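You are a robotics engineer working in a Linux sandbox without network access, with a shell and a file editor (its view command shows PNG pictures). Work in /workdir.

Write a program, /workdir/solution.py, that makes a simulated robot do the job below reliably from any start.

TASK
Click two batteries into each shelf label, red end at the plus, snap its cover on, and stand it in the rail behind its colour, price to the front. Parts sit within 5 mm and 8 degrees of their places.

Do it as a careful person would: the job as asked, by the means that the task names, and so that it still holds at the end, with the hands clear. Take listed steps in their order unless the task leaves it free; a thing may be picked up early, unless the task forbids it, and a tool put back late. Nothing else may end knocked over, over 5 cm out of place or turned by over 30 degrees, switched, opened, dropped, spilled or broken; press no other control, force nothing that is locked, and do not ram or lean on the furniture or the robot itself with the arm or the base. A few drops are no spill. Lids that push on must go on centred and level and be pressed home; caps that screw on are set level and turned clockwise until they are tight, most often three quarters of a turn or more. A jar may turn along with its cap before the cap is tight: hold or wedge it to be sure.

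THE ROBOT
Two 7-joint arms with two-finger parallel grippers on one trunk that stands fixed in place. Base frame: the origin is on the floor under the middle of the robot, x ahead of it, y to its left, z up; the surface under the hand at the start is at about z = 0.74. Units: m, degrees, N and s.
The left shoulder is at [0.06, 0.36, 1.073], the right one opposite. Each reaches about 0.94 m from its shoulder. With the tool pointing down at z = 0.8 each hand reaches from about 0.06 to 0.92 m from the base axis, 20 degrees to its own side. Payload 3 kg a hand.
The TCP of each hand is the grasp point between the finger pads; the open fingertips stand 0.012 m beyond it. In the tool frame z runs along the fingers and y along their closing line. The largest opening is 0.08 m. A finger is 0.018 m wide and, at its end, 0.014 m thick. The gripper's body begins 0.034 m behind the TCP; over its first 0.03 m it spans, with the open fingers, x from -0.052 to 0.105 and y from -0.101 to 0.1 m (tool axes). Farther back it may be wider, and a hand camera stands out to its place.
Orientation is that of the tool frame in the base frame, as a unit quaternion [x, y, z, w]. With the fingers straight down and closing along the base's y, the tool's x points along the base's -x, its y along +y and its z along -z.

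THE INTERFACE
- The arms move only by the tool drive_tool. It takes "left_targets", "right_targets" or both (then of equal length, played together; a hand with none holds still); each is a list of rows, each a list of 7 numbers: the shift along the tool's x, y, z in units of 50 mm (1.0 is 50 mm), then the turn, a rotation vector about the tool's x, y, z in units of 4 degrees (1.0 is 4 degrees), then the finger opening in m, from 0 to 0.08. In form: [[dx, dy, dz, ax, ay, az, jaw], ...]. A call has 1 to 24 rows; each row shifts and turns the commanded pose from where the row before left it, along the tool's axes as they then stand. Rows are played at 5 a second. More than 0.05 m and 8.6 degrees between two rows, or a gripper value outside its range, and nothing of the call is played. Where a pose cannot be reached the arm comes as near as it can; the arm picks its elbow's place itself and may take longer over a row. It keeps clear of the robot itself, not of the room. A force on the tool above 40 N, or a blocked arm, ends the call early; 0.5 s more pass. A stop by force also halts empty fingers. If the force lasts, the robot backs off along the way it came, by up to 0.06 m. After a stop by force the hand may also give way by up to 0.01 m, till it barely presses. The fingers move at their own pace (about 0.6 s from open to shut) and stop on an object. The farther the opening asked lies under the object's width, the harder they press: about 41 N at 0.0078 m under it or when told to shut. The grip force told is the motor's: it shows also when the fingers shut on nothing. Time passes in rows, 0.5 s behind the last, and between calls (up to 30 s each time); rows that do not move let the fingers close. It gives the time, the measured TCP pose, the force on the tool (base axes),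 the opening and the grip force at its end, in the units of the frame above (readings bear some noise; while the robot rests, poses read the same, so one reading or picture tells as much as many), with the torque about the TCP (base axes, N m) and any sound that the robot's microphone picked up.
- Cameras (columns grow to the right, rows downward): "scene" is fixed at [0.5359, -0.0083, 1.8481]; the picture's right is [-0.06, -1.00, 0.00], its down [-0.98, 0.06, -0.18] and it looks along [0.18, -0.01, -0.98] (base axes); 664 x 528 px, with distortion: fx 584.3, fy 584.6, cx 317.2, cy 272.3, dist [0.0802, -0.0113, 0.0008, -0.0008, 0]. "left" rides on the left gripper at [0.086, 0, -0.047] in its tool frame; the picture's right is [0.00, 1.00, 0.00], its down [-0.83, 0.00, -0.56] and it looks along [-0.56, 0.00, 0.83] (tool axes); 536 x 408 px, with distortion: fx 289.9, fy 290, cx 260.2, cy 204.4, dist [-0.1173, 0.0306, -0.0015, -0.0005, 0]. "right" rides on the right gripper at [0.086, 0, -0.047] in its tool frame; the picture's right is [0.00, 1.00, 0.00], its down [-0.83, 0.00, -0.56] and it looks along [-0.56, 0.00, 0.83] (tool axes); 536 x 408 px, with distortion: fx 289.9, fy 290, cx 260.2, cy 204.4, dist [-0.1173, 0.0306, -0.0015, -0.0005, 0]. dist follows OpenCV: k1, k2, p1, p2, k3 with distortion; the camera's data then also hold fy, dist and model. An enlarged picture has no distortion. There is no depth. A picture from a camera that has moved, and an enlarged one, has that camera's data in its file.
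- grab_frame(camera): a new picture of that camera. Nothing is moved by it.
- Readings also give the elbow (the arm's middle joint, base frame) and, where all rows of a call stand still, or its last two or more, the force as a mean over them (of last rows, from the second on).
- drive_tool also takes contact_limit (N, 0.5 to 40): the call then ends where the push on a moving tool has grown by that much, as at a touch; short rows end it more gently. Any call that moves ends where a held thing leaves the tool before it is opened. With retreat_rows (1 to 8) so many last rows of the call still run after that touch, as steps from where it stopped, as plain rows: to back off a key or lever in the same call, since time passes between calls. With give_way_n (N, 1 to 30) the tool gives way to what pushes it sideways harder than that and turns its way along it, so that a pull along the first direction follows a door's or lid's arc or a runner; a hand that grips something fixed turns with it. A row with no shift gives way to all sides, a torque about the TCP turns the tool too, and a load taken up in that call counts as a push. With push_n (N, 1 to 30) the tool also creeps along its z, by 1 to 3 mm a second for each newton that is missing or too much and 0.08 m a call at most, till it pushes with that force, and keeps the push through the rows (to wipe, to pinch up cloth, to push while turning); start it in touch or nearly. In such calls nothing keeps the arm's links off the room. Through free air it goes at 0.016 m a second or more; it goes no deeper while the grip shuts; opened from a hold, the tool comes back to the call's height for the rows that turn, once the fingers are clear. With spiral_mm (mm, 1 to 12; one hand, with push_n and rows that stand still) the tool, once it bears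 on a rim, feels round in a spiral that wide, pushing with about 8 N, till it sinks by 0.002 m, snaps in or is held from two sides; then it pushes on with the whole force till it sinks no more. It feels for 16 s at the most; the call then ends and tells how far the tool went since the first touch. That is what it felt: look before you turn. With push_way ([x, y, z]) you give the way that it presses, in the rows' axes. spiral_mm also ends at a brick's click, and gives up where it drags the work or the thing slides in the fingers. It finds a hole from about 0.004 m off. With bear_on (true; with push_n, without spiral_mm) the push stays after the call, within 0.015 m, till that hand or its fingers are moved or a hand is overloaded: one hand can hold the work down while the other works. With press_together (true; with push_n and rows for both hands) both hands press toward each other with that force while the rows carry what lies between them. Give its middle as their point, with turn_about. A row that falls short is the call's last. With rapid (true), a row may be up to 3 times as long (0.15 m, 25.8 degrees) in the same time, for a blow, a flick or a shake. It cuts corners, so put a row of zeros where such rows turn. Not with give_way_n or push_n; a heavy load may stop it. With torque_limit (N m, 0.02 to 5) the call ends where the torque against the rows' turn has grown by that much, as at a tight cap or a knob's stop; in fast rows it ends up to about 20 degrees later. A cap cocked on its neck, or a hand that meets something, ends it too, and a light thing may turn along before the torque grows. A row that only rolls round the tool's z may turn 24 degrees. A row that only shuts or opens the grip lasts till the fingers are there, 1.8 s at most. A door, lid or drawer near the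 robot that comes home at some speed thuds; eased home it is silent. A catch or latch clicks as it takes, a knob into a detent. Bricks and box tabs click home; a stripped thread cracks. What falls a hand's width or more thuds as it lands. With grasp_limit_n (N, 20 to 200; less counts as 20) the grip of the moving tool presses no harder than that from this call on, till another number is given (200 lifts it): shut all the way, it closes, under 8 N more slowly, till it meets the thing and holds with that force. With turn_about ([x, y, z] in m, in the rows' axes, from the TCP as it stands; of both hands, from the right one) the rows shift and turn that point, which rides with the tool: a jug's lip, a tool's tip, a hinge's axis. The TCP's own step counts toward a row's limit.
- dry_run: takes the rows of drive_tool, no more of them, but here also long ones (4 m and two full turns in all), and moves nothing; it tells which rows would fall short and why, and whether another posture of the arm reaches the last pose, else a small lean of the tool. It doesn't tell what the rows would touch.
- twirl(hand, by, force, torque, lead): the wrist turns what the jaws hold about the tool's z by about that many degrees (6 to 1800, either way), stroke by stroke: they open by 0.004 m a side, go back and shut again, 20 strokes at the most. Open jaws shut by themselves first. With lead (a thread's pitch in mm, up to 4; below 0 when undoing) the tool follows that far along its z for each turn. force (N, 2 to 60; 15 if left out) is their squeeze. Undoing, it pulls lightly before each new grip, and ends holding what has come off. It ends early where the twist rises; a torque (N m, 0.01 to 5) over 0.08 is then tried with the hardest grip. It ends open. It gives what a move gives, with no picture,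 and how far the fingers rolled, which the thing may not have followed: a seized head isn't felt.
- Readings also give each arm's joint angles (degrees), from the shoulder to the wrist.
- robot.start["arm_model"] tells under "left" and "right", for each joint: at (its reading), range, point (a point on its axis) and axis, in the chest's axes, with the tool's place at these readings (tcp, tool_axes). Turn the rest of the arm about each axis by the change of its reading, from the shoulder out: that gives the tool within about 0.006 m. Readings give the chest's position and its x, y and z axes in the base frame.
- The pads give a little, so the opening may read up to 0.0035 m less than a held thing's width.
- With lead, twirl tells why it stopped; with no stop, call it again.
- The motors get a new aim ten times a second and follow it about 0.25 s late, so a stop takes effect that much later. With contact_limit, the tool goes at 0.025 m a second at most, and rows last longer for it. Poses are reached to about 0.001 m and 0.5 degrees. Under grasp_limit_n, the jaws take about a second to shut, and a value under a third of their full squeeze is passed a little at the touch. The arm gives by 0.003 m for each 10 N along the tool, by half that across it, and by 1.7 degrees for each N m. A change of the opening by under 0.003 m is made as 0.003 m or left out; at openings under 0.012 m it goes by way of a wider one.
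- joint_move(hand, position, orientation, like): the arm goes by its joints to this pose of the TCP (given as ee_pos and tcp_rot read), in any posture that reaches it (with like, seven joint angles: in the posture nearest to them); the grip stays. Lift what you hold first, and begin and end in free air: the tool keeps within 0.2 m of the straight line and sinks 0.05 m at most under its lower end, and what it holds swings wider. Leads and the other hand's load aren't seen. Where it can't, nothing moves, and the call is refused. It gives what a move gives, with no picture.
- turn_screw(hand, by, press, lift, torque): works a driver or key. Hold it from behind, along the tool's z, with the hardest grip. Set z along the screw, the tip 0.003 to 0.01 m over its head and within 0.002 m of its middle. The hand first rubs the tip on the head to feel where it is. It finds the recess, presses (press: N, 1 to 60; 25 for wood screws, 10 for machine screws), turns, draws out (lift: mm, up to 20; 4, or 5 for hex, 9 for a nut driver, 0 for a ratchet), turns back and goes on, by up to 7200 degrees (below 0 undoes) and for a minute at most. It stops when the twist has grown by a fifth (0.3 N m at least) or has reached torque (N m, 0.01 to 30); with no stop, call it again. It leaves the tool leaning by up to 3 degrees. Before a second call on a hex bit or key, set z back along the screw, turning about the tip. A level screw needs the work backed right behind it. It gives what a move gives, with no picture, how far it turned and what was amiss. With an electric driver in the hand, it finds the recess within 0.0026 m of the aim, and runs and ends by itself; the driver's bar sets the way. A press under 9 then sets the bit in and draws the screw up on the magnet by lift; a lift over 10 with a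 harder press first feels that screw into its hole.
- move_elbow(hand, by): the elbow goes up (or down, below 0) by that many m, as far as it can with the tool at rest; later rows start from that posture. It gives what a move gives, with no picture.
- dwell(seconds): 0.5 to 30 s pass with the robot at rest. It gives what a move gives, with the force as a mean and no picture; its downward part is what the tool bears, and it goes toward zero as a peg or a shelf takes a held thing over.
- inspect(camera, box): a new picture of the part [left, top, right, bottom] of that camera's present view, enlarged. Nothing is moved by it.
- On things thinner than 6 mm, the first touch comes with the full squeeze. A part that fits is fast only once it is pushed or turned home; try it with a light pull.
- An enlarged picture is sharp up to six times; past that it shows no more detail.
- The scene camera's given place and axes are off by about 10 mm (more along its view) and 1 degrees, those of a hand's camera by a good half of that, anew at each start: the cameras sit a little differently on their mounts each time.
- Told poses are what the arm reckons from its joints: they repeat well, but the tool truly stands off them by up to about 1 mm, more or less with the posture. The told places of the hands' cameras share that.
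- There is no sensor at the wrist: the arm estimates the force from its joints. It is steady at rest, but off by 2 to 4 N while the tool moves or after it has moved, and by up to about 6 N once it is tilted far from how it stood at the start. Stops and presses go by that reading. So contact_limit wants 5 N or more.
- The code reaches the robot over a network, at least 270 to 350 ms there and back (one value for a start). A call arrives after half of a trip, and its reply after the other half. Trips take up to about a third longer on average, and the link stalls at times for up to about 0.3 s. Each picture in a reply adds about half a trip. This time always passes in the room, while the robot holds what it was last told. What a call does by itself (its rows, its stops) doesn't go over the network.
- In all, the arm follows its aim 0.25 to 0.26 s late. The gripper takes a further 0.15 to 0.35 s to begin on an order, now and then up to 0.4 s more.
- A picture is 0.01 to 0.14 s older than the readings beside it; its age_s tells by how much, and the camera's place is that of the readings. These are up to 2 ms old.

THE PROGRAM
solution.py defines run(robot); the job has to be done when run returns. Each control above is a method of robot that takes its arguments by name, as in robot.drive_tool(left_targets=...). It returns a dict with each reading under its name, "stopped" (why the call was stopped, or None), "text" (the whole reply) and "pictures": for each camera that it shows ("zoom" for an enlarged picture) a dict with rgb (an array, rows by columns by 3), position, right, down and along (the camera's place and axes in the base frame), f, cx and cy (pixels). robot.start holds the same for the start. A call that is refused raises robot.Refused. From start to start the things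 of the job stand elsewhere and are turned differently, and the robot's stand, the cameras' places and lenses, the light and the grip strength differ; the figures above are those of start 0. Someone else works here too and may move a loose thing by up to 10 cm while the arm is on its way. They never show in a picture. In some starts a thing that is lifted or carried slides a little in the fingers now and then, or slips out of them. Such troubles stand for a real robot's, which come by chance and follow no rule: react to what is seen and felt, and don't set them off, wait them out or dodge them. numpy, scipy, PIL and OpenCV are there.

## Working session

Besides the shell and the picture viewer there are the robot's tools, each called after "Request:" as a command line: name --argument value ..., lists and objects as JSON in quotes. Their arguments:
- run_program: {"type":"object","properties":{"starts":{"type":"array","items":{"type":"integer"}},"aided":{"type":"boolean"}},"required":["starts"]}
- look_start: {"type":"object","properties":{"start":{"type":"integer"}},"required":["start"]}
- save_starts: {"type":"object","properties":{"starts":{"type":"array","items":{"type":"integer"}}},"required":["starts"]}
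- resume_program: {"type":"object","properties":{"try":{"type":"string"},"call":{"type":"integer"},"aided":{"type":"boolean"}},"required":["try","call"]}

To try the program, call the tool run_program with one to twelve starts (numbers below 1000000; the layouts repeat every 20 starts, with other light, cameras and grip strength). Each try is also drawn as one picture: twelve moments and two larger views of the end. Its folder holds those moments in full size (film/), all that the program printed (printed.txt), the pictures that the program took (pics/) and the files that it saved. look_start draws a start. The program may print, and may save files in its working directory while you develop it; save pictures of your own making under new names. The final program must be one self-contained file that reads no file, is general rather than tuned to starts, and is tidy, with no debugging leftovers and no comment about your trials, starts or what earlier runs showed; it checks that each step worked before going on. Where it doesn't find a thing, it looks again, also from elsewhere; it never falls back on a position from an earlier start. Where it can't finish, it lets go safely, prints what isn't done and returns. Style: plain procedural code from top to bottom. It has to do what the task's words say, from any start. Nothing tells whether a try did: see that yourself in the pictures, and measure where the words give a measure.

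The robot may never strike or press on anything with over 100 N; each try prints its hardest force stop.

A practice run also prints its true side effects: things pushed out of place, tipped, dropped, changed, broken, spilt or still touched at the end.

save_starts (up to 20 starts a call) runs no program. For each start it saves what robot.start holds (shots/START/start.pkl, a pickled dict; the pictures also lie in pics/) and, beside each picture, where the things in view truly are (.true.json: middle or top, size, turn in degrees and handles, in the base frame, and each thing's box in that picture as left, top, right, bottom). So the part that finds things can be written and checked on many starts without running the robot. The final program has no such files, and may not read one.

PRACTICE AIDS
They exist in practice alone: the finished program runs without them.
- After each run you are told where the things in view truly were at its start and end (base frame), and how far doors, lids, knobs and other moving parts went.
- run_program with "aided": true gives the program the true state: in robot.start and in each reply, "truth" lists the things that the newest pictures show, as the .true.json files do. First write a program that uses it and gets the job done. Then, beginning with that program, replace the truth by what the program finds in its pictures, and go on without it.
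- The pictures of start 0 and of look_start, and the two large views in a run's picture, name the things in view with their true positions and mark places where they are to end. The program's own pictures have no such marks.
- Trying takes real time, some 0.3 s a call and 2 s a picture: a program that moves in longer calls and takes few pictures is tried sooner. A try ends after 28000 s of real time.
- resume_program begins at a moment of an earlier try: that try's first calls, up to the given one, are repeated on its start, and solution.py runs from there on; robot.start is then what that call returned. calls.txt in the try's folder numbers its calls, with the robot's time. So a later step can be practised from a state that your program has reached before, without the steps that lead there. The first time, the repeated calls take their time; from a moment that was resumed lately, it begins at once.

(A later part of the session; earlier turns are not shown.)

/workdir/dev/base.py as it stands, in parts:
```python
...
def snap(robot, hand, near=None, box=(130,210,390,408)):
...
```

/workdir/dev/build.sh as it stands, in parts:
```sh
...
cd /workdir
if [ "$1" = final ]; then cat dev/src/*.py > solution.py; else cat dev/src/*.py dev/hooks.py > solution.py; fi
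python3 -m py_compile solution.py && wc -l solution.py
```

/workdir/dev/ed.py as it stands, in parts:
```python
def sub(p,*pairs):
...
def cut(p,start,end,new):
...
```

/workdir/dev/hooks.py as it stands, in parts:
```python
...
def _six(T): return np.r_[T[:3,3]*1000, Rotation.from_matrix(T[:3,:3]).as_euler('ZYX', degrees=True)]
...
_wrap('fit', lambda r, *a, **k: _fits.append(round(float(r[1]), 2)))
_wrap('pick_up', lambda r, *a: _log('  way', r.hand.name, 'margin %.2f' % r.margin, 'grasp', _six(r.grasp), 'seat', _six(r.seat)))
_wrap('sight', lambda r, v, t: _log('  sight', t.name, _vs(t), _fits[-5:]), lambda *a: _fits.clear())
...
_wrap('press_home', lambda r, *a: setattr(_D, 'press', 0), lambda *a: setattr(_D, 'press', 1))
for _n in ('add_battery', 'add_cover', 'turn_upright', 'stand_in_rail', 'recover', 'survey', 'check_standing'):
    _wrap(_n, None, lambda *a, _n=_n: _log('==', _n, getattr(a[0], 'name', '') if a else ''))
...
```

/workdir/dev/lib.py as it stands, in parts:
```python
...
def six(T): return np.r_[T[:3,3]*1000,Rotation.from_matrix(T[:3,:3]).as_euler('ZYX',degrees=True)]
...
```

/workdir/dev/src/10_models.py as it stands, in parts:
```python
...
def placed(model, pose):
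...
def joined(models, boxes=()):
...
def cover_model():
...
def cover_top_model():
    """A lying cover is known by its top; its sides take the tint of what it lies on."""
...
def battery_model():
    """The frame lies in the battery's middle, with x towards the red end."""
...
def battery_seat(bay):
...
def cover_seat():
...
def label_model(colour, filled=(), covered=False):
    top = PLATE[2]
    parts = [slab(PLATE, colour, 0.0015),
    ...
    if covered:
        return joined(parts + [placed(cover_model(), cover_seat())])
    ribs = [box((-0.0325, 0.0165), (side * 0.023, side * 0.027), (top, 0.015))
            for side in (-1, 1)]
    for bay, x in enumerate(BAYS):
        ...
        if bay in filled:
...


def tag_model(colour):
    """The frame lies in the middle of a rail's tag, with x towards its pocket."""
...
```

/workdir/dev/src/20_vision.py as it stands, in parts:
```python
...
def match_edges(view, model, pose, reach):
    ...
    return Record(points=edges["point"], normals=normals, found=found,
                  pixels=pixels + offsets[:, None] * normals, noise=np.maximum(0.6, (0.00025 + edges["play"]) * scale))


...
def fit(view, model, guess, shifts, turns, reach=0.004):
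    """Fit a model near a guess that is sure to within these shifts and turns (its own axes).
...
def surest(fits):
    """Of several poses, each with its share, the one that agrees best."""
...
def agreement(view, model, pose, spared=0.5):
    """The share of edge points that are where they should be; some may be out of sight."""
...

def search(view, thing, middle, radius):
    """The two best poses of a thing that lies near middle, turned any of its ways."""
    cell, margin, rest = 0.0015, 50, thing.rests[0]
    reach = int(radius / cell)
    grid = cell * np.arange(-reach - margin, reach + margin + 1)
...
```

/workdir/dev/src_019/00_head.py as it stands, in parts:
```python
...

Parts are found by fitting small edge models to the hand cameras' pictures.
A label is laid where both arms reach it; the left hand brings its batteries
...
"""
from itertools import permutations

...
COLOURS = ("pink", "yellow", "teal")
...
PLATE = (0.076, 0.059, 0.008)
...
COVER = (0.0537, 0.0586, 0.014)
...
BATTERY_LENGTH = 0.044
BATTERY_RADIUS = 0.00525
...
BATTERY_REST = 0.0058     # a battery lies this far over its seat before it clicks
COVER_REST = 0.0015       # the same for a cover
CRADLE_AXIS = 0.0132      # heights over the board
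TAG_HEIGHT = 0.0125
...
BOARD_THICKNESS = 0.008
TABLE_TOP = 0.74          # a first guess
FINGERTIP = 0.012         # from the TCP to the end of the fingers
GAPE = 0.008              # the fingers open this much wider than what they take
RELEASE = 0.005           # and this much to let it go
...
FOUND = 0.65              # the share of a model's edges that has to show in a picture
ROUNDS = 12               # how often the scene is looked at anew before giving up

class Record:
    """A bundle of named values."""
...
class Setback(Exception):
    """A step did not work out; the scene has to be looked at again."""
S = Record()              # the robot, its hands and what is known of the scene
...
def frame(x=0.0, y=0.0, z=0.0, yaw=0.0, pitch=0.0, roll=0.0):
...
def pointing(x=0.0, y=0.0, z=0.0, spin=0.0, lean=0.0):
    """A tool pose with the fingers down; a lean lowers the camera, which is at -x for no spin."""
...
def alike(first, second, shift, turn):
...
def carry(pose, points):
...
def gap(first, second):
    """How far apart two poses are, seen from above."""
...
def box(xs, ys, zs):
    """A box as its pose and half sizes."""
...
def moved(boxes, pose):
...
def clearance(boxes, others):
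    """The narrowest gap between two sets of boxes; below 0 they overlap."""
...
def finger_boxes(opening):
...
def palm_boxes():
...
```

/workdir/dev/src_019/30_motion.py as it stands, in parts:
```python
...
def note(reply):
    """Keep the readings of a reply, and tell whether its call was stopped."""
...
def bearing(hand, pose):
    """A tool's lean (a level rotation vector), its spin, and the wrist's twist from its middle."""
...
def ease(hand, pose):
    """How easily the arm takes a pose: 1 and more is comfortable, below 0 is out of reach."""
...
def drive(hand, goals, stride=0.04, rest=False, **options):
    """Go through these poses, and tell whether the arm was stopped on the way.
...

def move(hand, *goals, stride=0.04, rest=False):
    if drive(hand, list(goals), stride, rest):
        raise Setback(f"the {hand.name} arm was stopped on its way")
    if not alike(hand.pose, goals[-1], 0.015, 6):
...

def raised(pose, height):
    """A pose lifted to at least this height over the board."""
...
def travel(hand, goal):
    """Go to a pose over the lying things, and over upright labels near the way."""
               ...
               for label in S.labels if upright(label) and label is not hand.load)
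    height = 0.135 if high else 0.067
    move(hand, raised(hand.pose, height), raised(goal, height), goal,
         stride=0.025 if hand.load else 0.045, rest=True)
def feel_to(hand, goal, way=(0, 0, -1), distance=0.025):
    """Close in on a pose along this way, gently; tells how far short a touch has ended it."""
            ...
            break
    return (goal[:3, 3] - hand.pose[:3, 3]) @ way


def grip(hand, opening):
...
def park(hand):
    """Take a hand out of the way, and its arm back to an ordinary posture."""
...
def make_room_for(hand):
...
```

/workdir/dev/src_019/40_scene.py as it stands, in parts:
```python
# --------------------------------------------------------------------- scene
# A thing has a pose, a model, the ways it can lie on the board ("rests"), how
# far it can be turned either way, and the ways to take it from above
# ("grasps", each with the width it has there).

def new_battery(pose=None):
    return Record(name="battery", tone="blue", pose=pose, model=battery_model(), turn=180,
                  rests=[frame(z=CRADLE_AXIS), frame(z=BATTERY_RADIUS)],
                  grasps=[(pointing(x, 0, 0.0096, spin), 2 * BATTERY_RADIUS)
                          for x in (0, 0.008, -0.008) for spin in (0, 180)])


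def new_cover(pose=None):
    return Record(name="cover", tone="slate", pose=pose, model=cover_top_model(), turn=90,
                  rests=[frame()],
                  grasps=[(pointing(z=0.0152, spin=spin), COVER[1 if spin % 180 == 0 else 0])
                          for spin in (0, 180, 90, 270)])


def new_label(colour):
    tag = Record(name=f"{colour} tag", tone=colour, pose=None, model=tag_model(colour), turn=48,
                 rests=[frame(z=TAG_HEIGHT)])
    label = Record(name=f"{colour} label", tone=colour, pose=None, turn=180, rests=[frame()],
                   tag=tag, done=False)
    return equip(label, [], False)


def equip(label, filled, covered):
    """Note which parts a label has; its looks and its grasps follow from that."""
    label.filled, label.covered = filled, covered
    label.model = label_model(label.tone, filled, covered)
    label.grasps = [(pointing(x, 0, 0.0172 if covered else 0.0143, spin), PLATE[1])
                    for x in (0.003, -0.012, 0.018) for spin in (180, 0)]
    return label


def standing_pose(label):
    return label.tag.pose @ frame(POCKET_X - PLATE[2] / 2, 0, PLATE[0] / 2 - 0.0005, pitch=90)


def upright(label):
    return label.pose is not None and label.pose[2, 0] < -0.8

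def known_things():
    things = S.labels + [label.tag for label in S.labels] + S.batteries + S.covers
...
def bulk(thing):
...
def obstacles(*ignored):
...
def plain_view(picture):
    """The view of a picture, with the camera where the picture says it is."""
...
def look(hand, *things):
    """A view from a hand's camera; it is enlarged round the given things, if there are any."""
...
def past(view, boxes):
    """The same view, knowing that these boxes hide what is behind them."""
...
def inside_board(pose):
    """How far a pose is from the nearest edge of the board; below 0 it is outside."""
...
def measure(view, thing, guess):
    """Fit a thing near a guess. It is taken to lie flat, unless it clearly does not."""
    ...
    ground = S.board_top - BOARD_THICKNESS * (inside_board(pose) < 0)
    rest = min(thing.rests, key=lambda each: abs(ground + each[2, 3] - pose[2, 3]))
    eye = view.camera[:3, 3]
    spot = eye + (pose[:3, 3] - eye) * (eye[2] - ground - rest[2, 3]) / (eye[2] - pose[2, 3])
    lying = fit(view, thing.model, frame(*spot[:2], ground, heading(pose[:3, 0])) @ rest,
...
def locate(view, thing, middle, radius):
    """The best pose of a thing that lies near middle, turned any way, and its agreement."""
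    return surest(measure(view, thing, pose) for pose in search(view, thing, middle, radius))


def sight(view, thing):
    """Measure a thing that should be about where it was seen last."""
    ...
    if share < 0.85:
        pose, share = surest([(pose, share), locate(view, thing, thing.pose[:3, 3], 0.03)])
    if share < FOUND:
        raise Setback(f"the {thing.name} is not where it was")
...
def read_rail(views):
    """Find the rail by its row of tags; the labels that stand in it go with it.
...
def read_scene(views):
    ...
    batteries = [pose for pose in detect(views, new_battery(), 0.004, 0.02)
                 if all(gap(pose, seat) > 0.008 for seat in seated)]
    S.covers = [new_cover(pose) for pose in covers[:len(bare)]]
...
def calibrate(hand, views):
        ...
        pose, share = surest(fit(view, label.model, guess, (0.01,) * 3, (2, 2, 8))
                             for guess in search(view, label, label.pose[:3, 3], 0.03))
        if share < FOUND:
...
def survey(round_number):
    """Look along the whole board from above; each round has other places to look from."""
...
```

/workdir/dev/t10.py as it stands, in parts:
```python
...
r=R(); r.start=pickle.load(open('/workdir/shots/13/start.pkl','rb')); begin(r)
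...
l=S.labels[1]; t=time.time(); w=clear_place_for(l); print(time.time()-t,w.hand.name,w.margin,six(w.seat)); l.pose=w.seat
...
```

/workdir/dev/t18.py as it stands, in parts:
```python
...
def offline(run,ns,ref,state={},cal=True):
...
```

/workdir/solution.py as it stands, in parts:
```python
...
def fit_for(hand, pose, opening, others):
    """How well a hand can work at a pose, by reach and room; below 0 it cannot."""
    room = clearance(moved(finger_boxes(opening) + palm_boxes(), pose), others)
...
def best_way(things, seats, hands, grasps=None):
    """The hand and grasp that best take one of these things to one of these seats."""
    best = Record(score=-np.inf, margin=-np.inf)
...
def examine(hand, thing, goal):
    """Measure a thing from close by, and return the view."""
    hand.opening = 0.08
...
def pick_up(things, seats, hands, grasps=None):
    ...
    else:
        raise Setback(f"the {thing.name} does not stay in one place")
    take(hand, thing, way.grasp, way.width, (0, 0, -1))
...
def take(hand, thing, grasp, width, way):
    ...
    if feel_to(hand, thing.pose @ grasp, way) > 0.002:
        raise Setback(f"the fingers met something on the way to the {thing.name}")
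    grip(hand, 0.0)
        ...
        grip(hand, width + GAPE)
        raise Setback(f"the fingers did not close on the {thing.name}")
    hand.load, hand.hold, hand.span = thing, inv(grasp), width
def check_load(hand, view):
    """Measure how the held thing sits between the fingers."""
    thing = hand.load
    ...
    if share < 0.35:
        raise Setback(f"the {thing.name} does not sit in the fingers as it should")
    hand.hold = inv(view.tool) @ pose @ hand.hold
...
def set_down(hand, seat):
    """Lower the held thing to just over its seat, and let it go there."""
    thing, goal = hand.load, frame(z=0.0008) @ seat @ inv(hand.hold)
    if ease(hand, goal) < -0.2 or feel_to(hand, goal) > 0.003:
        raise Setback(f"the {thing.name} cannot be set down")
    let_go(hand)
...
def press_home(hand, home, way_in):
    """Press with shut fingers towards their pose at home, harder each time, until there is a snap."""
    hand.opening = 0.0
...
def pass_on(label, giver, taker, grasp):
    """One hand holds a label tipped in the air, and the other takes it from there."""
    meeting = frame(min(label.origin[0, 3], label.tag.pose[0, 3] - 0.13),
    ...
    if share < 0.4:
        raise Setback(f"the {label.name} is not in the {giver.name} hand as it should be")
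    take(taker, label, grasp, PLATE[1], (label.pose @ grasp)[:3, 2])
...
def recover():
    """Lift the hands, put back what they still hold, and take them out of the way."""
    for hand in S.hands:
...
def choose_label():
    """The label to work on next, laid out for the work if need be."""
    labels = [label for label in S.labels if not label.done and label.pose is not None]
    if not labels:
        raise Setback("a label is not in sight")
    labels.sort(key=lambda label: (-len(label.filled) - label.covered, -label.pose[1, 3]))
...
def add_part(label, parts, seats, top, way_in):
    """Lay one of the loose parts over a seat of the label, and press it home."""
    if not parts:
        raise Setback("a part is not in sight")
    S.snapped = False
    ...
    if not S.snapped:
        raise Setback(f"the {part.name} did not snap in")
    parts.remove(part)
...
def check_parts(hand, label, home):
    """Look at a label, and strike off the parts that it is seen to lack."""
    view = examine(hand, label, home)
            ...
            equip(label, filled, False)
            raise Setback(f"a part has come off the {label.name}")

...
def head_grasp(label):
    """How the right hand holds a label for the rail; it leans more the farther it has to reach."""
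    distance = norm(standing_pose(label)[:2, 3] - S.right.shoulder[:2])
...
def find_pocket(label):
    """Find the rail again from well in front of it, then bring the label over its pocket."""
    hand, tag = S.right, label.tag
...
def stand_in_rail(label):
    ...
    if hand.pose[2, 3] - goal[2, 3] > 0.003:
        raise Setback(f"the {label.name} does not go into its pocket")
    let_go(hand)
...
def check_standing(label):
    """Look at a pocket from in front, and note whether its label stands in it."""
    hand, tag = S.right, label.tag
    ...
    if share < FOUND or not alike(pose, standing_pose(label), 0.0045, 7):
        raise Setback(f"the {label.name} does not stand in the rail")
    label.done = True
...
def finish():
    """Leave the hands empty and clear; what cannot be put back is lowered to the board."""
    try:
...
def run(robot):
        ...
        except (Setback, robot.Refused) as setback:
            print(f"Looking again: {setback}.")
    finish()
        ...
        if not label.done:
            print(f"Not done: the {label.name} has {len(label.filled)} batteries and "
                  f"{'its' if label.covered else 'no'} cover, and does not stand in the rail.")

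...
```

```bash
cd /workdir/dev; python3 - <<'EOF'
exec(open('/workdir/dev/ed.py').read())
sub('src/10_models.py','''        return joined(parts + [placed(cover_model(), cover_seat())])
''','''        cover = placed(cover_model(), cover_seat())
        cover.edges["play"] = 0.0004
        return joined(parts + [cover])
''')
sub('src/20_vision.py','''def search(view, thing, middle, radius):
    """The two best poses of a thing that lies near middle, turned any of its ways."""
    cell, margin, rest = 0.0015, 50, thing.rests[0]
''','''def search(view, thing, rest, middle, radius):
    """The two best poses of a thing that lies near middle as rest says, turned any of its ways."""
    cell, margin = 0.0015, 50
''','''pixels=pixels + offsets[:, None] * normals, noise=np''','''pixels=pixels + offsets[:, None] * normals,
                  noise=np''')
sub('src/30_motion.py','''def move(hand, *goals, stride=0.04, rest=False):
    if drive(hand, list(goals), stride, rest):
''','''def check_grips():
    for hand in S.hands:
        if hand.load and hand.width < hand.span - 0.005:
            thing, hand.load = hand.load, None
            raise Setback(f"the {thing.name} has slipped out of the {hand.name} hand")


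def move(hand, *goals, stride=0.04, rest=False):
    stopped = drive(hand, list(goals), stride, rest)
    check_grips()
    if stopped:
''','''    height = 0.135 if high else 0.067
''','''    height = 0.11 if high else 0.067
''','''            break
    return (goal[:3, 3]''','''            break
    check_grips()
    return (goal[:3, 3]''')
cut('src/40_scene.py','# A thing has a pose','\n\ndef standing_pose','''# A thing has a pose, a model, the ways it can lie on the board ("rests"), how
# far it can be turned either way, and the ways to take it ("grasps").

FACE_UP = frame(z=PLATE[2] + COVER[2], roll=180)


def grasps_at(tips, width, offsets, cost=0.0):
    """Ways to close the fingers along y with their tips at this pose; the plainest cost least."""
    return [Record(width=width, cost=cost + 12 * abs(offset) + abs(lean) / 50,
                   pose=tips @ pointing(offset, 0, 0.00015 * abs(lean), spin, lean) @ frame(z=-FINGERTIP))
            for lean in (0, 20, -20) for offset in {sign * each for each in offsets for sign in (1, -1)}
            for spin in (0, 180)]


def new_battery(pose=None):
    grasps = (grasps_at(frame(z=-0.0024), 2 * BATTERY_RADIUS, (0, 0.008, 0.015, 0.022))
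              + grasps_at(frame(z=-0.0024, yaw=90), BATTERY_LENGTH + 0.001, (0, 0.0055), 0.5))
    return Record(name="battery", tone="blue", pose=pose, model=battery_model(), turn=180,
                  rests=[frame(z=CRADLE_AXIS), frame(z=BATTERY_RADIUS)], grasps=grasps)


def new_cover(pose=None):
    grasps = (grasps_at(frame(z=0.0032), COVER[1], (0, 0.012, 0.022))
              + grasps_at(frame(z=0.0032, yaw=90), COVER[0], (0, 0.012, 0.022), 0.1))
    return Record(name="cover", tone="slate", pose=pose, model=cover_top_model(), turn=90,
                  rests=[frame()], grasps=grasps)


def new_label(colour):
    tag = Record(name=f"{colour} tag", tone=colour, pose=None, model=tag_model(colour), turn=48,
                 rests=[frame(z=TAG_HEIGHT)])
    label = Record(name=f"{colour} label", tone=colour, pose=None, turn=180, tag=tag, done=False)
    return equip(label, [], False)


def equip(label, filled, covered):
    """Note which parts a label has; its looks, rests and grasps follow from that."""
    label.filled, label.covered = filled, covered
    label.model = label_model(label.tone, filled, covered)
    label.rests = [frame(), FACE_UP] if covered else [frame()]
    tips = ([frame(0.003, 0, 0.0052), frame(z=0.009, roll=180)] if covered
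            else [frame(0.003, 0, 0.0023)])
    label.grasps = [grasp for each in tips for grasp in grasps_at(each, PLATE[1], (0, 0.015, 0.027))]
    return label
''')
sub('src/40_scene.py','''def known_things():''','''def face_up(pose):
    return pose[2, 2] < 0


def known_things():''',
'''    rest = min(thing.rests, key=lambda each: abs(ground + each[2, 3] - pose[2, 3]))
''','''    rest = min(thing.rests, key=lambda each: abs(ground + each[2, 3] - pose[2, 3])
               + (face_up(each) != face_up(pose)))
''','''    return surest(measure(view, thing, pose) for pose in search(view, thing, middle, radius))
''','''    return surest(measure(view, thing, pose) for rest in thing.rests
                  for pose in search(view, thing, rest, middle, radius))
''','search(view, label, label.pose[:3, 3], 0.03)','search(view, label, frame(), label.pose[:3, 3], 0.03)',
'''        pose, share = surest([(pose, share), locate(view, thing, thing.pose[:3, 3], 0.03)])
''','''        other = locate(view, thing, thing.pose[:3, 3], 0.03)
        pose, share = other if other[1] > share + 0.05 else (pose, share)
''','if all(gap(pose, seat) > 0.008 for seat in seated)]','if not any(gap(pose, seat) < 0.008 and pose[:3, 0] @ seat[:3, 0] > 0.9 for seat in seated)]')
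EOF
cat > src/50_steps.py <<'EOF'


# ------------------------------------------------------------------ handling

def fit_for(hand, pose, opening, others):
    """How well a hand can work at a pose, by reach and room; below 0 it cannot."""
    board = box(*S.board, (0, S.board_top - 0.001))
    table = box((0, 2), (-2, 2), (0, S.board_top - BOARD_THICKNESS - 0.001))
    room = clearance(moved(finger_boxes(opening) + palm_boxes(), pose), others + [board, table])
    return min(1.0, ease(hand, pose), room / 0.003)


def best_way(things, seats, hands, grasps=None):
    """The hand and grasp that best take one of these things to one of these seats."""
    best = Record(score=-np.inf, margin=-np.inf)
    for thing in things:
        others = obstacles(thing)
        for hand, grasp in product(hands, sorted(grasps or thing.grasps, key=lambda each: each.cost)):
            goal = thing.pose @ grasp.pose
            cost = grasp.cost + norm(goal[:3, 3] - hand.shoulder)
            if goal[2, 2] > -0.5 or 1 - cost < best.score:
                continue
            cost += 0.5 * sum(alike(goal, earlier, 0.002, 8) for earlier in S.tried)
            taking = fit_for(hand, goal, grasp.width + GAPE, others)
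            for seat in seats if taking > 0 else ():
                end = seat @ grasp.pose
                margin = min(taking, fit_for(hand, end, grasp.width + RELEASE, others))
                spins = [bearing(hand, pose)[1] for pose in (hand.pose, goal, end)]
                score = (margin - cost - gap(thing.pose, seat) - np.abs(np.diff(spins)).sum() / 3000
                         - np.degrees(norm(bearing(hand, end)[0])) / 60)
                if margin > 0 and score > best.score:
                    best = Record(score=score, margin=margin, hand=hand, thing=thing, grasp=grasp, seat=seat)
    return best if best.margin > 0 else None


def viewpoint(goal):
    """From here the camera sees what lies at a goal, past the fingers and what they hold."""
    return frame(z=0.055) @ goal @ frame(-0.025)


def examine(hand, thing, goal):
    """Measure a thing from close by, and return the view."""
    travel(hand, viewpoint(goal))
    view = look(hand, thing)
    sight(view, thing)
    return view


def pick_up(way, seats, hands, grasps=None):
    """Look at a thing closely and take it; returns the way as it then is best."""
    for _ in range(3):
        hand, thing, goal = way.hand, way.thing, way.thing.pose @ way.grasp.pose
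        make_room_for(hand)
        hand.opening = way.grasp.width + GAPE
        examine(hand, thing, goal)
        way = best_way([thing], seats, hands, grasps)
        if way is None:
            raise Setback(f"no hand can take the {thing.name}")
        if way.hand is hand and alike(goal, thing.pose @ way.grasp.pose, 0.02, 25):
            break
    else:
        raise Setback(f"the {thing.name} does not stay in one place")
    S.tried.append(thing.pose @ way.grasp.pose)
    take(hand, thing, way.grasp, (0, 0, -1))
    thing.origin = thing.pose
    if thing.name == "battery" and abs(thing.pose[2, 3] - S.board_top - CRADLE_AXIS) < 1e-6:
        S.cradles += moved([box((-0.012, 0.012), (-0.009, 0.009), (-CRADLE_AXIS, -0.0065))], thing.pose)
    move(hand, frame(z=0.02) @ hand.pose, stride=0.008)
    return way


def take(hand, thing, grasp, way):
    hand.opening = grasp.width + GAPE
    if feel_to(hand, thing.pose @ grasp.pose, way) > 0.002:
        raise Setback(f"the fingers met something on the way to the {thing.name}")
    grip(hand, 0.0)
    if not grasp.width - 0.004 < hand.width < grasp.width + 0.002:
        grip(hand, grasp.width + GAPE)
        raise Setback(f"the fingers did not close on the {thing.name}")
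    hand.load, hand.hold, hand.span = thing, inv(grasp.pose), grasp.width


def check_load(hand, view):
    """Measure how the held thing sits between the fingers."""
    thing = hand.load
    model = placed(cover_model() if thing.name == "cover" else thing.model, hand.hold)
    pose, share = fit(view, model, view.tool, (0.003, 0.0003, 0.001), (0.3, 3, 0.3))
    if share < 0.8:
        slid = surest(fit(view, model, view.tool @ frame(x, pitch=pitch),
                          (0.004, 0.0003, 0.003), (0.3, 6, 0.3))
                      for x in (-0.006, 0, 0.006) for pitch in (-10, 0, 10))
        pose, share = slid if slid[1] > share + 0.1 else (pose, share)
    if share < 0.35:
        raise Setback(f"the {thing.name} does not sit in the fingers as it should")
    hand.hold = inv(view.tool) @ pose @ hand.hold
    thing.pose = view.tool @ hand.hold


def let_go(hand):
    hand.load.pose = hand.pose @ hand.hold
    hand.load = None
    grip(hand, hand.span + RELEASE)


def set_down(hand, seat):
    """Lower the held thing to just over its seat, and let it go there."""
    thing, goal = hand.load, frame(z=0.0008) @ seat @ inv(hand.hold)
    if ease(hand, goal) < -0.2 or feel_to(hand, goal) > 0.003:
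        raise Setback(f"the {thing.name} cannot be set down")
    let_go(hand)
    thing.pose = seat
    move(hand, frame(z=0.016) @ hand.pose, stride=0.006)


def press_home(hand, home, way_in):
    """Press with shut fingers towards their pose at home, harder each time, until there is a snap."""
    hand.opening = 0.0
    move(hand, frame(z=way_in + 0.003) @ home, rest=True)
    unloaded = hand.push
    drive(hand, [frame(z=-0.004) @ home], 0.0012)
    for _ in range(7):
        if S.snapped or hand.push - unloaded > 30:
            break
        drive(hand, [frame(z=hand.pose[2, 3] - home[2, 3] - 0.0022) @ home], 0.0012)
    drive(hand, [frame(z=0.02) @ hand.pose], 0.008)


def pass_on(label, giver, taker, grasp):
    """One hand holds a label tipped in the air, and the other takes it from there."""
    meeting = frame(min(label.origin[0, 3], label.tag.pose[0, 3] - 0.13),
                    np.clip(label.origin[1, 3], -0.3, 0.1), S.board_top + 0.11, yaw=90, pitch=55)
    travel(giver, meeting @ inv(giver.hold))
    label.pose = giver.pose @ giver.hold
    taker.opening = 0.08
    travel(taker, meeting @ grasp.pose @ frame(z=-0.06))
    view = past(look(taker, label), moved(finger_boxes(giver.width), giver.pose))
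    label.pose, share = surest(
        fit(view, label.model, label.pose @ frame(pitch=pitch), (0.005,) * 3, (3, 5, 3), 0.006)
        for pitch in (0, -10, 10))
    if share < 0.4:
        raise Setback(f"the {label.name} is not in the {giver.name} hand as it should be")
    take(taker, label, grasp, (label.pose @ grasp.pose)[:3, 2])
    giver.load = None
    grip(giver, PLATE[1] + 2 * GAPE)
    drive(giver, [giver.pose @ frame(z=-0.08)], 0.02)
    park(giver)


def back_grasp():
    """How the left hand holds a covered label."""
    return Record(pose=pointing(0.003, 0, 0.0172, 180), width=PLATE[1], cost=0.0)


def head_grasp(label, lean=None):
    """How the right hand holds a label for the rail; it leans more the farther it has to reach."""
    distance = norm(standing_pose(label)[:2, 3] - S.right.shoulder[:2])
    lean = lean or np.interp(distance, (0.72, 0.77, 0.81, 0.87), (12, 15, 22, 33))
    return Record(pose=frame(-0.029, 0, 0.005, pitch=-90) @ pointing(lean=lean), width=PLATE[1], cost=0.0)


def recover():
    """Lift the hands, put back what they still hold, and take them out of the way."""
    for hand in S.hands:
        hanging = hand.load and (hand.pose @ hand.hold)[2, 0] < -0.9
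        if not hand.parked and (hanging or hand.pose[2, 2] < -0.8):
            drive(hand, [raised(hand.pose, 0.16 if hanging else 0.067)], 0.015)
        elif not hand.parked and not hand.load:
            drive(hand, [hand.pose @ frame(z=-0.06)], 0.015)
    check_grips()
    if S.right.load and (S.right.load.origin @ inv(S.right.hold))[2, 2] > -0.5:
        pass_on(S.right.load, S.right, S.left, back_grasp())
    for hand in sorted(S.hands, key=lambda each: each.load is not None):
        if hand.load:
            goal = frame(z=0.001) @ hand.load.origin @ inv(hand.hold)
            travel(hand, viewpoint(goal))
            feel_to(hand, goal)
            let_go(hand)
            move(hand, frame(z=0.016) @ hand.pose, stride=0.006)
        park(hand)


# ---------------------------------------------------------------- laying out

def for_the_rail(label, place):
    """The hand and grasp with which a covered label at this place starts for the rail."""
    return (S.right, head_grasp(label, 45)) if face_up(place) else (S.left, back_grasp())


def comfort(thing, place, others):
    """How well a thing at this place suits its next step; below 0 it does not."""
    if thing in S.labels and thing.covered:
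        hand, grasp = for_the_rail(thing, place)
        ends = [place, standing_pose(thing)] if face_up(place) else [place]
        return min(fit_for(hand, end @ grasp.pose, grasp.width + GAPE, others) for end in ends) - 0.3
    zone = [box((-0.060, 0.045), (-0.052, 0.052), (0.002, 0.045)),
            box((-0.125, 0.110), (-0.108, 0.108), (0.045, 0.1))]
    margins = [clearance(moved(zone, place), others) / 0.01, inside_board(place) / 0.03 - 1.7]
    if thing in S.labels:
        margins += [ease(S.right, place @ pointing(z=0.02))]
        margins += [ease(S.left, place @ pointing(z=0.02, spin=spin)) for spin in (90, 180, 270)]
    return min(margins)


def lay_out(thing):
    """Lay a thing at a free place near by that suits its next step; tells whether that was possible."""
    others = obstacles(thing)
    rest, yaws = (FACE_UP, (0, 30, 150, 180)) if face_up(thing.pose) else (thing.rests[0], (90, 60, 120))
    rest = thing.rests[-1] if thing.name == "battery" else rest
    places = [(frame(x, y, S.board_top, yaw) @ rest, yaws.index(yaw))
              for x in np.arange(S.board[0, 0] + 0.06, S.board[0].mean(), 0.02)
              for y in np.arange(S.board[1].mean() - 0.22, S.board[1].mean() + 0.22, 0.02) for yaw in yaws]
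    rated = [(comfort(thing, place, others), place, rank) for place, rank in places
             if inside_board(place) > 0.05]
    rated.sort(key=lambda each: gap(each[1], thing.pose) + 0.15 * each[2] - min(each[0], 1.5))
    for place in [place for suits, place, _ in rated if suits > 0.2][:40]:
        way = best_way([thing], [place], S.hands)
        if way and way.margin > 0.25:
            way = pick_up(way, [place], S.hands)
            travel(way.hand, viewpoint(place @ way.grasp.pose))
            check_load(way.hand, look(way.hand, thing))
            set_down(way.hand, place)
            return True
    return False


def slide_clear(thing):
    """Slide a thing that no hand can take towards free room, with the fingertips on its top."""
    others, points = obstacles(thing), carry(thing.pose, thing.model.edges["point"])

    def room(shift):
        return sum(min(0.03, clearance(moved(bulk(thing), frame(*shift * part)), others),
                       inside_board(frame(*shift * part) @ thing.pose)) for part in (0.3, 0.6, 1))

    shift = frame(*max((0.04 * frame(yaw=yaw)[:3, 0] for yaw in range(0, 360, 20)), key=room))
    tips = frame(*thing.pose[:2, 3], points[:, 2].max())
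    ways = [(hand, tips @ pointing(spin=spin, lean=lean) @ frame(z=-FINGERTIP))
            for lean in (0, 20) for hand in S.hands for spin in range(0, 360, 30)]
    margins = [min(fit_for(hand, each, 0, others) for each in (pose, shift @ pose)) for hand, pose in ways]
    if max(margins) > 0:
        hand, pose = ways[np.argmax(margins)]
        make_room_for(hand)
        hand.opening = 0.0
        travel(hand, frame(z=0.03) @ pose)
        feel_to(hand, frame(z=0.001) @ pose)
        drive(hand, [hand.pose], rest=True, push_n=5)
        drive(hand, [shift @ hand.pose], 0.004, push_n=5)
        move(hand, frame(z=0.02) @ hand.pose, stride=0.008)
    raise Setback(f"no hand could take the {thing.name} where it lay")


# ------------------------------------------------------------------- the job

def choose_label():
    """The label to work on next, laid out for the work if need be."""
    labels = [label for label in S.labels if not label.done and label.pose is not None]
    if not labels:
        raise Setback("a label is not in sight")
    labels.sort(key=lambda label: (-len(label.filled) - label.covered, -label.pose[1, 3]))
    for label in labels:
        level = abs(label.pose[2, 2]) > 0.995
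        if level and comfort(label, label.pose, obstacles(label)) >= 0 or lay_out(label):
            return label
    slide_clear(labels[0])


def add_part(label, parts, seats, top, way_in):
    """Lay one of the loose parts over a seat of the label, and press it home."""
    if not parts:
        raise Setback("a part is not in sight")
    S.snapped = False
    seats = [label.pose @ frame(z=way_in) @ seat for seat in seats]
    way = best_way(parts, seats, S.hands)
    if way is None and any(lay_out(part) for part in parts):
        way = best_way(parts, seats, S.hands)
    if way is None:
        slide_clear(parts[0])
    way = pick_up(way, seats, S.hands)
    hand, part, seat = way.hand, way.thing, inv(label.pose) @ way.seat
    travel(hand, viewpoint(way.seat @ way.grasp.pose))
    view = look(hand, part, label)
    check_load(hand, view)
    sight(view, label)
    set_down(hand, label.pose @ seat)
    home = pointing(*part.pose[:2, 3], label.pose[2, 3] + top + FINGERTIP, bearing(hand, hand.pose)[1])
    press_home(hand, home, way_in)
    if not S.snapped:
        raise Setback(f"the {part.name} did not snap in")
    parts.remove(part)
    return hand, home


def check_parts(hand, label, home):
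    """Look at a label, and strike off the parts that it is seen to lack."""
    hand.opening = 0.08
    view = examine(hand, label, home)
    share = agreement(view, label.model, label.pose)
    for filled in ([0, 1], [0], [1], []):
        if (set(filled) <= set(label.filled)
                and agreement(view, label_model(label.tone, filled), label.pose) > share + 0.1):
            equip(label, filled, False)
            raise Setback(f"a part has come off the {label.name}")


def add_battery(label):
    bay = min({0, 1} - set(label.filled))
    seats = [battery_seat(bay) @ frame(roll=roll) for roll in (0, 12, -12)]
    hand, home = add_part(label, S.batteries, seats, PLATE[2] + 2 * BATTERY_RADIUS, BATTERY_REST)
    check_parts(hand, equip(label, label.filled + [bay], False), home)


def add_cover(label):
    seats = [cover_seat() @ frame(yaw=yaw) for yaw in (0, 180)]
    hand, home = add_part(label, S.covers, seats, PLATE[2] + COVER[2], COVER_REST)
    check_parts(hand, equip(label, label.filled, True), home)


def take_by_the_head(label):
    """Get a label into the right hand; one that lies on its face is lifted and passed by the left."""
    hand, grasp = for_the_rail(label, label.pose)
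    way = best_way([label], [label.pose], [hand], [grasp])
    if way is None:
        raise Setback(f"no hand can take the {label.name}")
    pick_up(way, [label.pose], [hand], [grasp])
    S.popped = False
    if hand is S.left:
        pass_on(label, S.left, S.right, head_grasp(label))
    else:
        move(hand, raised(hand.pose, 0.12), stride=0.02)
    if S.popped:
        raise Setback(f"a part has come off the {label.name}")


def find_pocket(label):
    """Find the rail again from well in front of it, then bring the label over its pocket."""
    hand, tag = S.right, label.tag
    move(hand, frame(*-0.07 * tag.pose[:2, 0], 0.09) @ standing_pose(label) @ inv(hand.hold),
         stride=0.025, rest=True)
    view = look(hand)
    read_rail([past(view, bulk(label))])
    goal = standing_pose(label) @ inv(hand.hold)
    move(hand, frame(*-0.04 * tag.pose[:2, 0], 0.04) @ goal, frame(z=0.028) @ goal,
         stride=0.02, rest=True)
    view = look(hand, label, tag)
    check_load(hand, view)
    sight(view, tag)


def stand_in_rail(label):
    hand = S.right
    find_pocket(label)
    goal = frame(z=0.001) @ standing_pose(label) @ inv(hand.hold)
    if feel_to(hand, goal, distance=0.02) > 0.003:
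        note(S.robot.drive_tool(right_targets=[[0, 0, 0, 0, 0, 0, hand.opening]] * 2,
                                push_n=6, spiral_mm=3, push_way=(-hand.pose[2, :3]).tolist()))
        check_grips()
    if hand.pose[2, 3] - goal[2, 3] > 0.003:
        raise Setback(f"the {label.name} does not go into its pocket")
    let_go(hand)
    move(hand, hand.pose @ frame(z=-0.03), stride=0.008)


def check_standing(label):
    """Look at a pocket from in front, and note whether its label stands in it."""
    hand, tag = S.right, label.tag
    label.pose, label.done, hand.opening = standing_pose(label), False, 0.08
    make_room_for(hand)
    travel(hand, label.pose @ head_grasp(label).pose @ frame(0.02, 0, -0.072))
    view = look(hand, label, tag)
    sight(view, tag)
    pose, share = fit(past(view, bulk(tag)), label.model, standing_pose(label), (0.003,) * 3, (2, 4, 2))
    if share < FOUND or not alike(pose, standing_pose(label), 0.0045, 7):
        raise Setback(f"the {label.name} does not stand in the rail")
    label.done = True


def work():
    for label in S.labels:
        if label.covered and label.pose is None:
            check_standing(label)
    while not all(label.done for label in S.labels):
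        label = choose_label()
        while len(label.filled) < 2:
            add_battery(label)
        if not label.covered:
            add_cover(label)
        take_by_the_head(label)
        stand_in_rail(label)
        check_standing(label)
    for label in S.labels:
        check_standing(label)


def begin(robot):
    S.robot, S.snapped, S.popped = robot, False, False
    S.board, S.board_top, S.orders = None, TABLE_TOP + BOARD_THICKNESS, list(permutations(COLOURS))
    S.left, S.right = S.hands = [
        Record(name=name, side=side, shoulder=np.array([0.06, 0.36 * side, 1.073]), opening=0.08,
               load=None, parked=False, level=None, gains=None)
        for name, side in (("left", 1), ("right", -1))]
    S.labels = [new_label(colour) for colour in COLOURS]
    S.batteries, S.covers, S.cradles, S.tried = [], [], [], []
    note(robot.start)
    for hand in S.hands:
        hand.first_joints, hand.whole = hand.joints, plain_view(robot.start["pictures"][hand.name])
        hand.mount = inv(hand.pose) @ hand.whole.camera


def finish():
    """Leave the hands empty and clear; what cannot be put back is lowered to the board."""
    try:
        recover()
    except (Setback, S.robot.Refused):
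        for hand in S.hands:
            if hand.load:
                drive(hand, [frame(z=S.board_top - hand.pose[2, 3]) @ hand.pose], 0.005, contact_limit=6)
                let_go(hand)
            drive(hand, [raised(hand.pose, 0.2)], 0.015)


def run(robot):
    begin(robot)
    for round_number in range(ROUNDS):
        try:
            if round_number:
                recover()
            survey(round_number)
            work()
            break
        except (Setback, robot.Refused) as setback:
            print(f"Looking again: {setback}.")
    finish()
    for label in S.labels:
        if not label.done:
            print(f"Not done: the {label.name} has {len(label.filled)} batteries and "
                  f"{'its' if label.covered else 'no'} cover, and does not stand in the rail.")
EOF
python3 - <<'EOF'
exec(open('/workdir/dev/ed.py').read())
sub('src/00_head.py','import permutations','import permutations, product','ROUNDS = 12 ','ROUNDS = 16 ')
sub('hooks.py',"'turn_upright',","'take_by_the_head', 'lay_out', 'slide_clear',","_six(r.grasp)","_six(r.grasp.pose)")
open('/workdir/dev/t10.py','w').write('''exec(open('t18.py').read().split("if __name__")[0])
def W(w): return None if w is None else (w.hand.name,round(w.margin,2),six(w.thing.pose)[:4].round().tolist(),'g',six(w.grasp.pose).round().tolist(),'s',six(w.seat)[3:].round().tolist())
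class Stop(Exception): pass
def pick_up(way,*a): print('   lay',W(way),six(way.seat)[:3]); way.thing.pose=way.seat; raise Stop
def plan():
    try: t=time.time(); l=choose_label()
    except Stop: print('   %.1fs'%(time.time()-t)); l=choose_label()
    for bay in sorted({0,1}-set(l.filled)):
        t=time.time(); w=best_way(S.batteries,[l.pose@frame(z=BATTERY_REST)@battery_seat(bay)@frame(roll=roll) for roll in (0,12,-12)],S.hands); print('   %.1fs'%(time.time()-t),W(w))
        equip(l,l.filled+[bay],False); S.batteries.remove(w.thing)
    w=best_way(S.covers,[l.pose@frame(z=COVER_REST)@cover_seat()@frame(yaw=y) for y in (0,180)],S.hands); print('   ',W(w)); S.covers.remove(w.thing)
    equip(l,[0,1],True); print('   comfort',comfort(l,l.pose,obstacles(l))); l.done=True; l.pose=standing_pose(l)
if __name__=='__main__':
    D=([0,1],True,True)
    offline((19,11),(89,90,91,92),40,dict(yellow=D,teal=D,pink=([0],False,False))); plan()
    offline((19,19),(1,2,3,4),30); plan(); plan(); plan()
''')
EOF
python3 t10.py 2>&1 | cut -c1-220
```

```text
(19, 11) (89, 90, 91, 92) cal 13.5s ('teal', 'yellow', 'pink') batt 1 labels [True, True, True] covers [[640.0, -585.0, 748.0, -41.0]] rail [ 700.97 -249.34  760.33    0.4 ]
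   0.2s ('right', np.float64(0.5), [671.0, -100.0, 753.0, 123.0], 'g', [4.0, 0.0, 12.0, -0.0, -20.0, 180.0], 's', [179.0, -0.0, 12.0])
    ('right', 1.0, [640.0, -585.0, 748.0, -41.0], 'g', [-0.0, 0.0, 15.0, 180.0, 0.0, 180.0], 's', [89.0, -0.0, 0.0])
   comfort 0.7
(19, 19) (1, 2, 3, 4) cal 20.2s ('teal', 'yellow', 'pink') batt 6 labels [True, True, True] covers [[641.0, -409.0, 748.0, 0.0], [742.0, -538.0, 748.0, -14.0], [822.0, -410.0, 748.0, -0.0]] rail [ 799.47 -150.09  760.59 
   lay ('right', 1.0, [699.0, -66.0, 748.0, 92.0], 'g', [3.0, 0.0, 14.0, 180.0, 0.0, 180.0], 's', [90.0, 0.0, 0.0]) [685.   -30.   748.09]
   0.3s
   0.3s ('left', 1.0, [656.0, 106.0, 753.0, 90.0], 'g', [0.0, -0.0, 10.0, -0.0, 0.0, 180.0], 's', [180.0, 0.0, 0.0])
   0.5s ('left', np.float64(0.93), [653.0, 210.0, 761.0, -90.0], 'g', [-0.0, 0.0, 10.0, 180.0, 0.0, 180.0], 's', [180.0, 0.0, 12.0])
    ('right', 1.0, [641.0, -409.0, 748.0, 0.0], 'g', [-0.0, 0.0, 15.0, 180.0, 0.0, 180.0], 's', [90.0, 0.0, 0.0])
   comfort 0.7
   lay ('right', 1.0, [685.0, -149.0, 748.0, -0.0], 'g', [3.0, 0.0, 14.0, 180.0, 0.0, 180.0], 's', [90.0, 0.0, 0.0]) [665.   -50.   748.09]
   0.3s
   0.2s ('left', 1.0, [739.0, 108.0, 753.0, -90.0], 'g', [-0.0, 0.0, 10.0, 180.0, 0.0, 180.0], 's', [180.0, 0.0, 0.0])
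   0.4s ('left', np.float64(0.93), [739.0, 210.0, 753.0, 90.0], 'g', [0.0, -0.0, 10.0, -0.0, 0.0, 180.0], 's', [180.0, 0.0, 12.0])
    ('right', 1.0, [742.0, -538.0, 748.0, -14.0], 'g', [-0.0, 0.0, 15.0, 180.0, 0.0, 180.0], 's', [90.0, 0.0, 0.0])
   comfort 0.7
   lay ('right', 1.0, [685.0, -260.0, 748.0, -0.0], 'g', [3.0, 0.0, 14.0, 180.0, 0.0, 180.0], 's', [90.0, 0.0, 0.0]) [665.   -50.   748.09]
   0.4s
   0.3s ('left', np.float64(0.55), [822.0, 211.0, 753.0, -90.0], 'g', [-0.0, 0.0, 10.0, 180.0, 0.0, 180.0], 's', [180.0, 0.0, 0.0])
   0.2s ('left', np.float64(0.99), [822.0, 107.0, 753.0, 89.0], 'g', [0.0, 4.0, 12.0, -90.0, -20.0, 180.0], 's', [180.0, 0.0, 12.0])
    ('right', np.float64(0.88), [822.0, -410.0, 748.0, -0.0], 'g', [-0.0, 0.0, 15.0, 180.0, 0.0, 180.0], 's', [90.0, 0.0, 0.0])
   comfort 0.7
```

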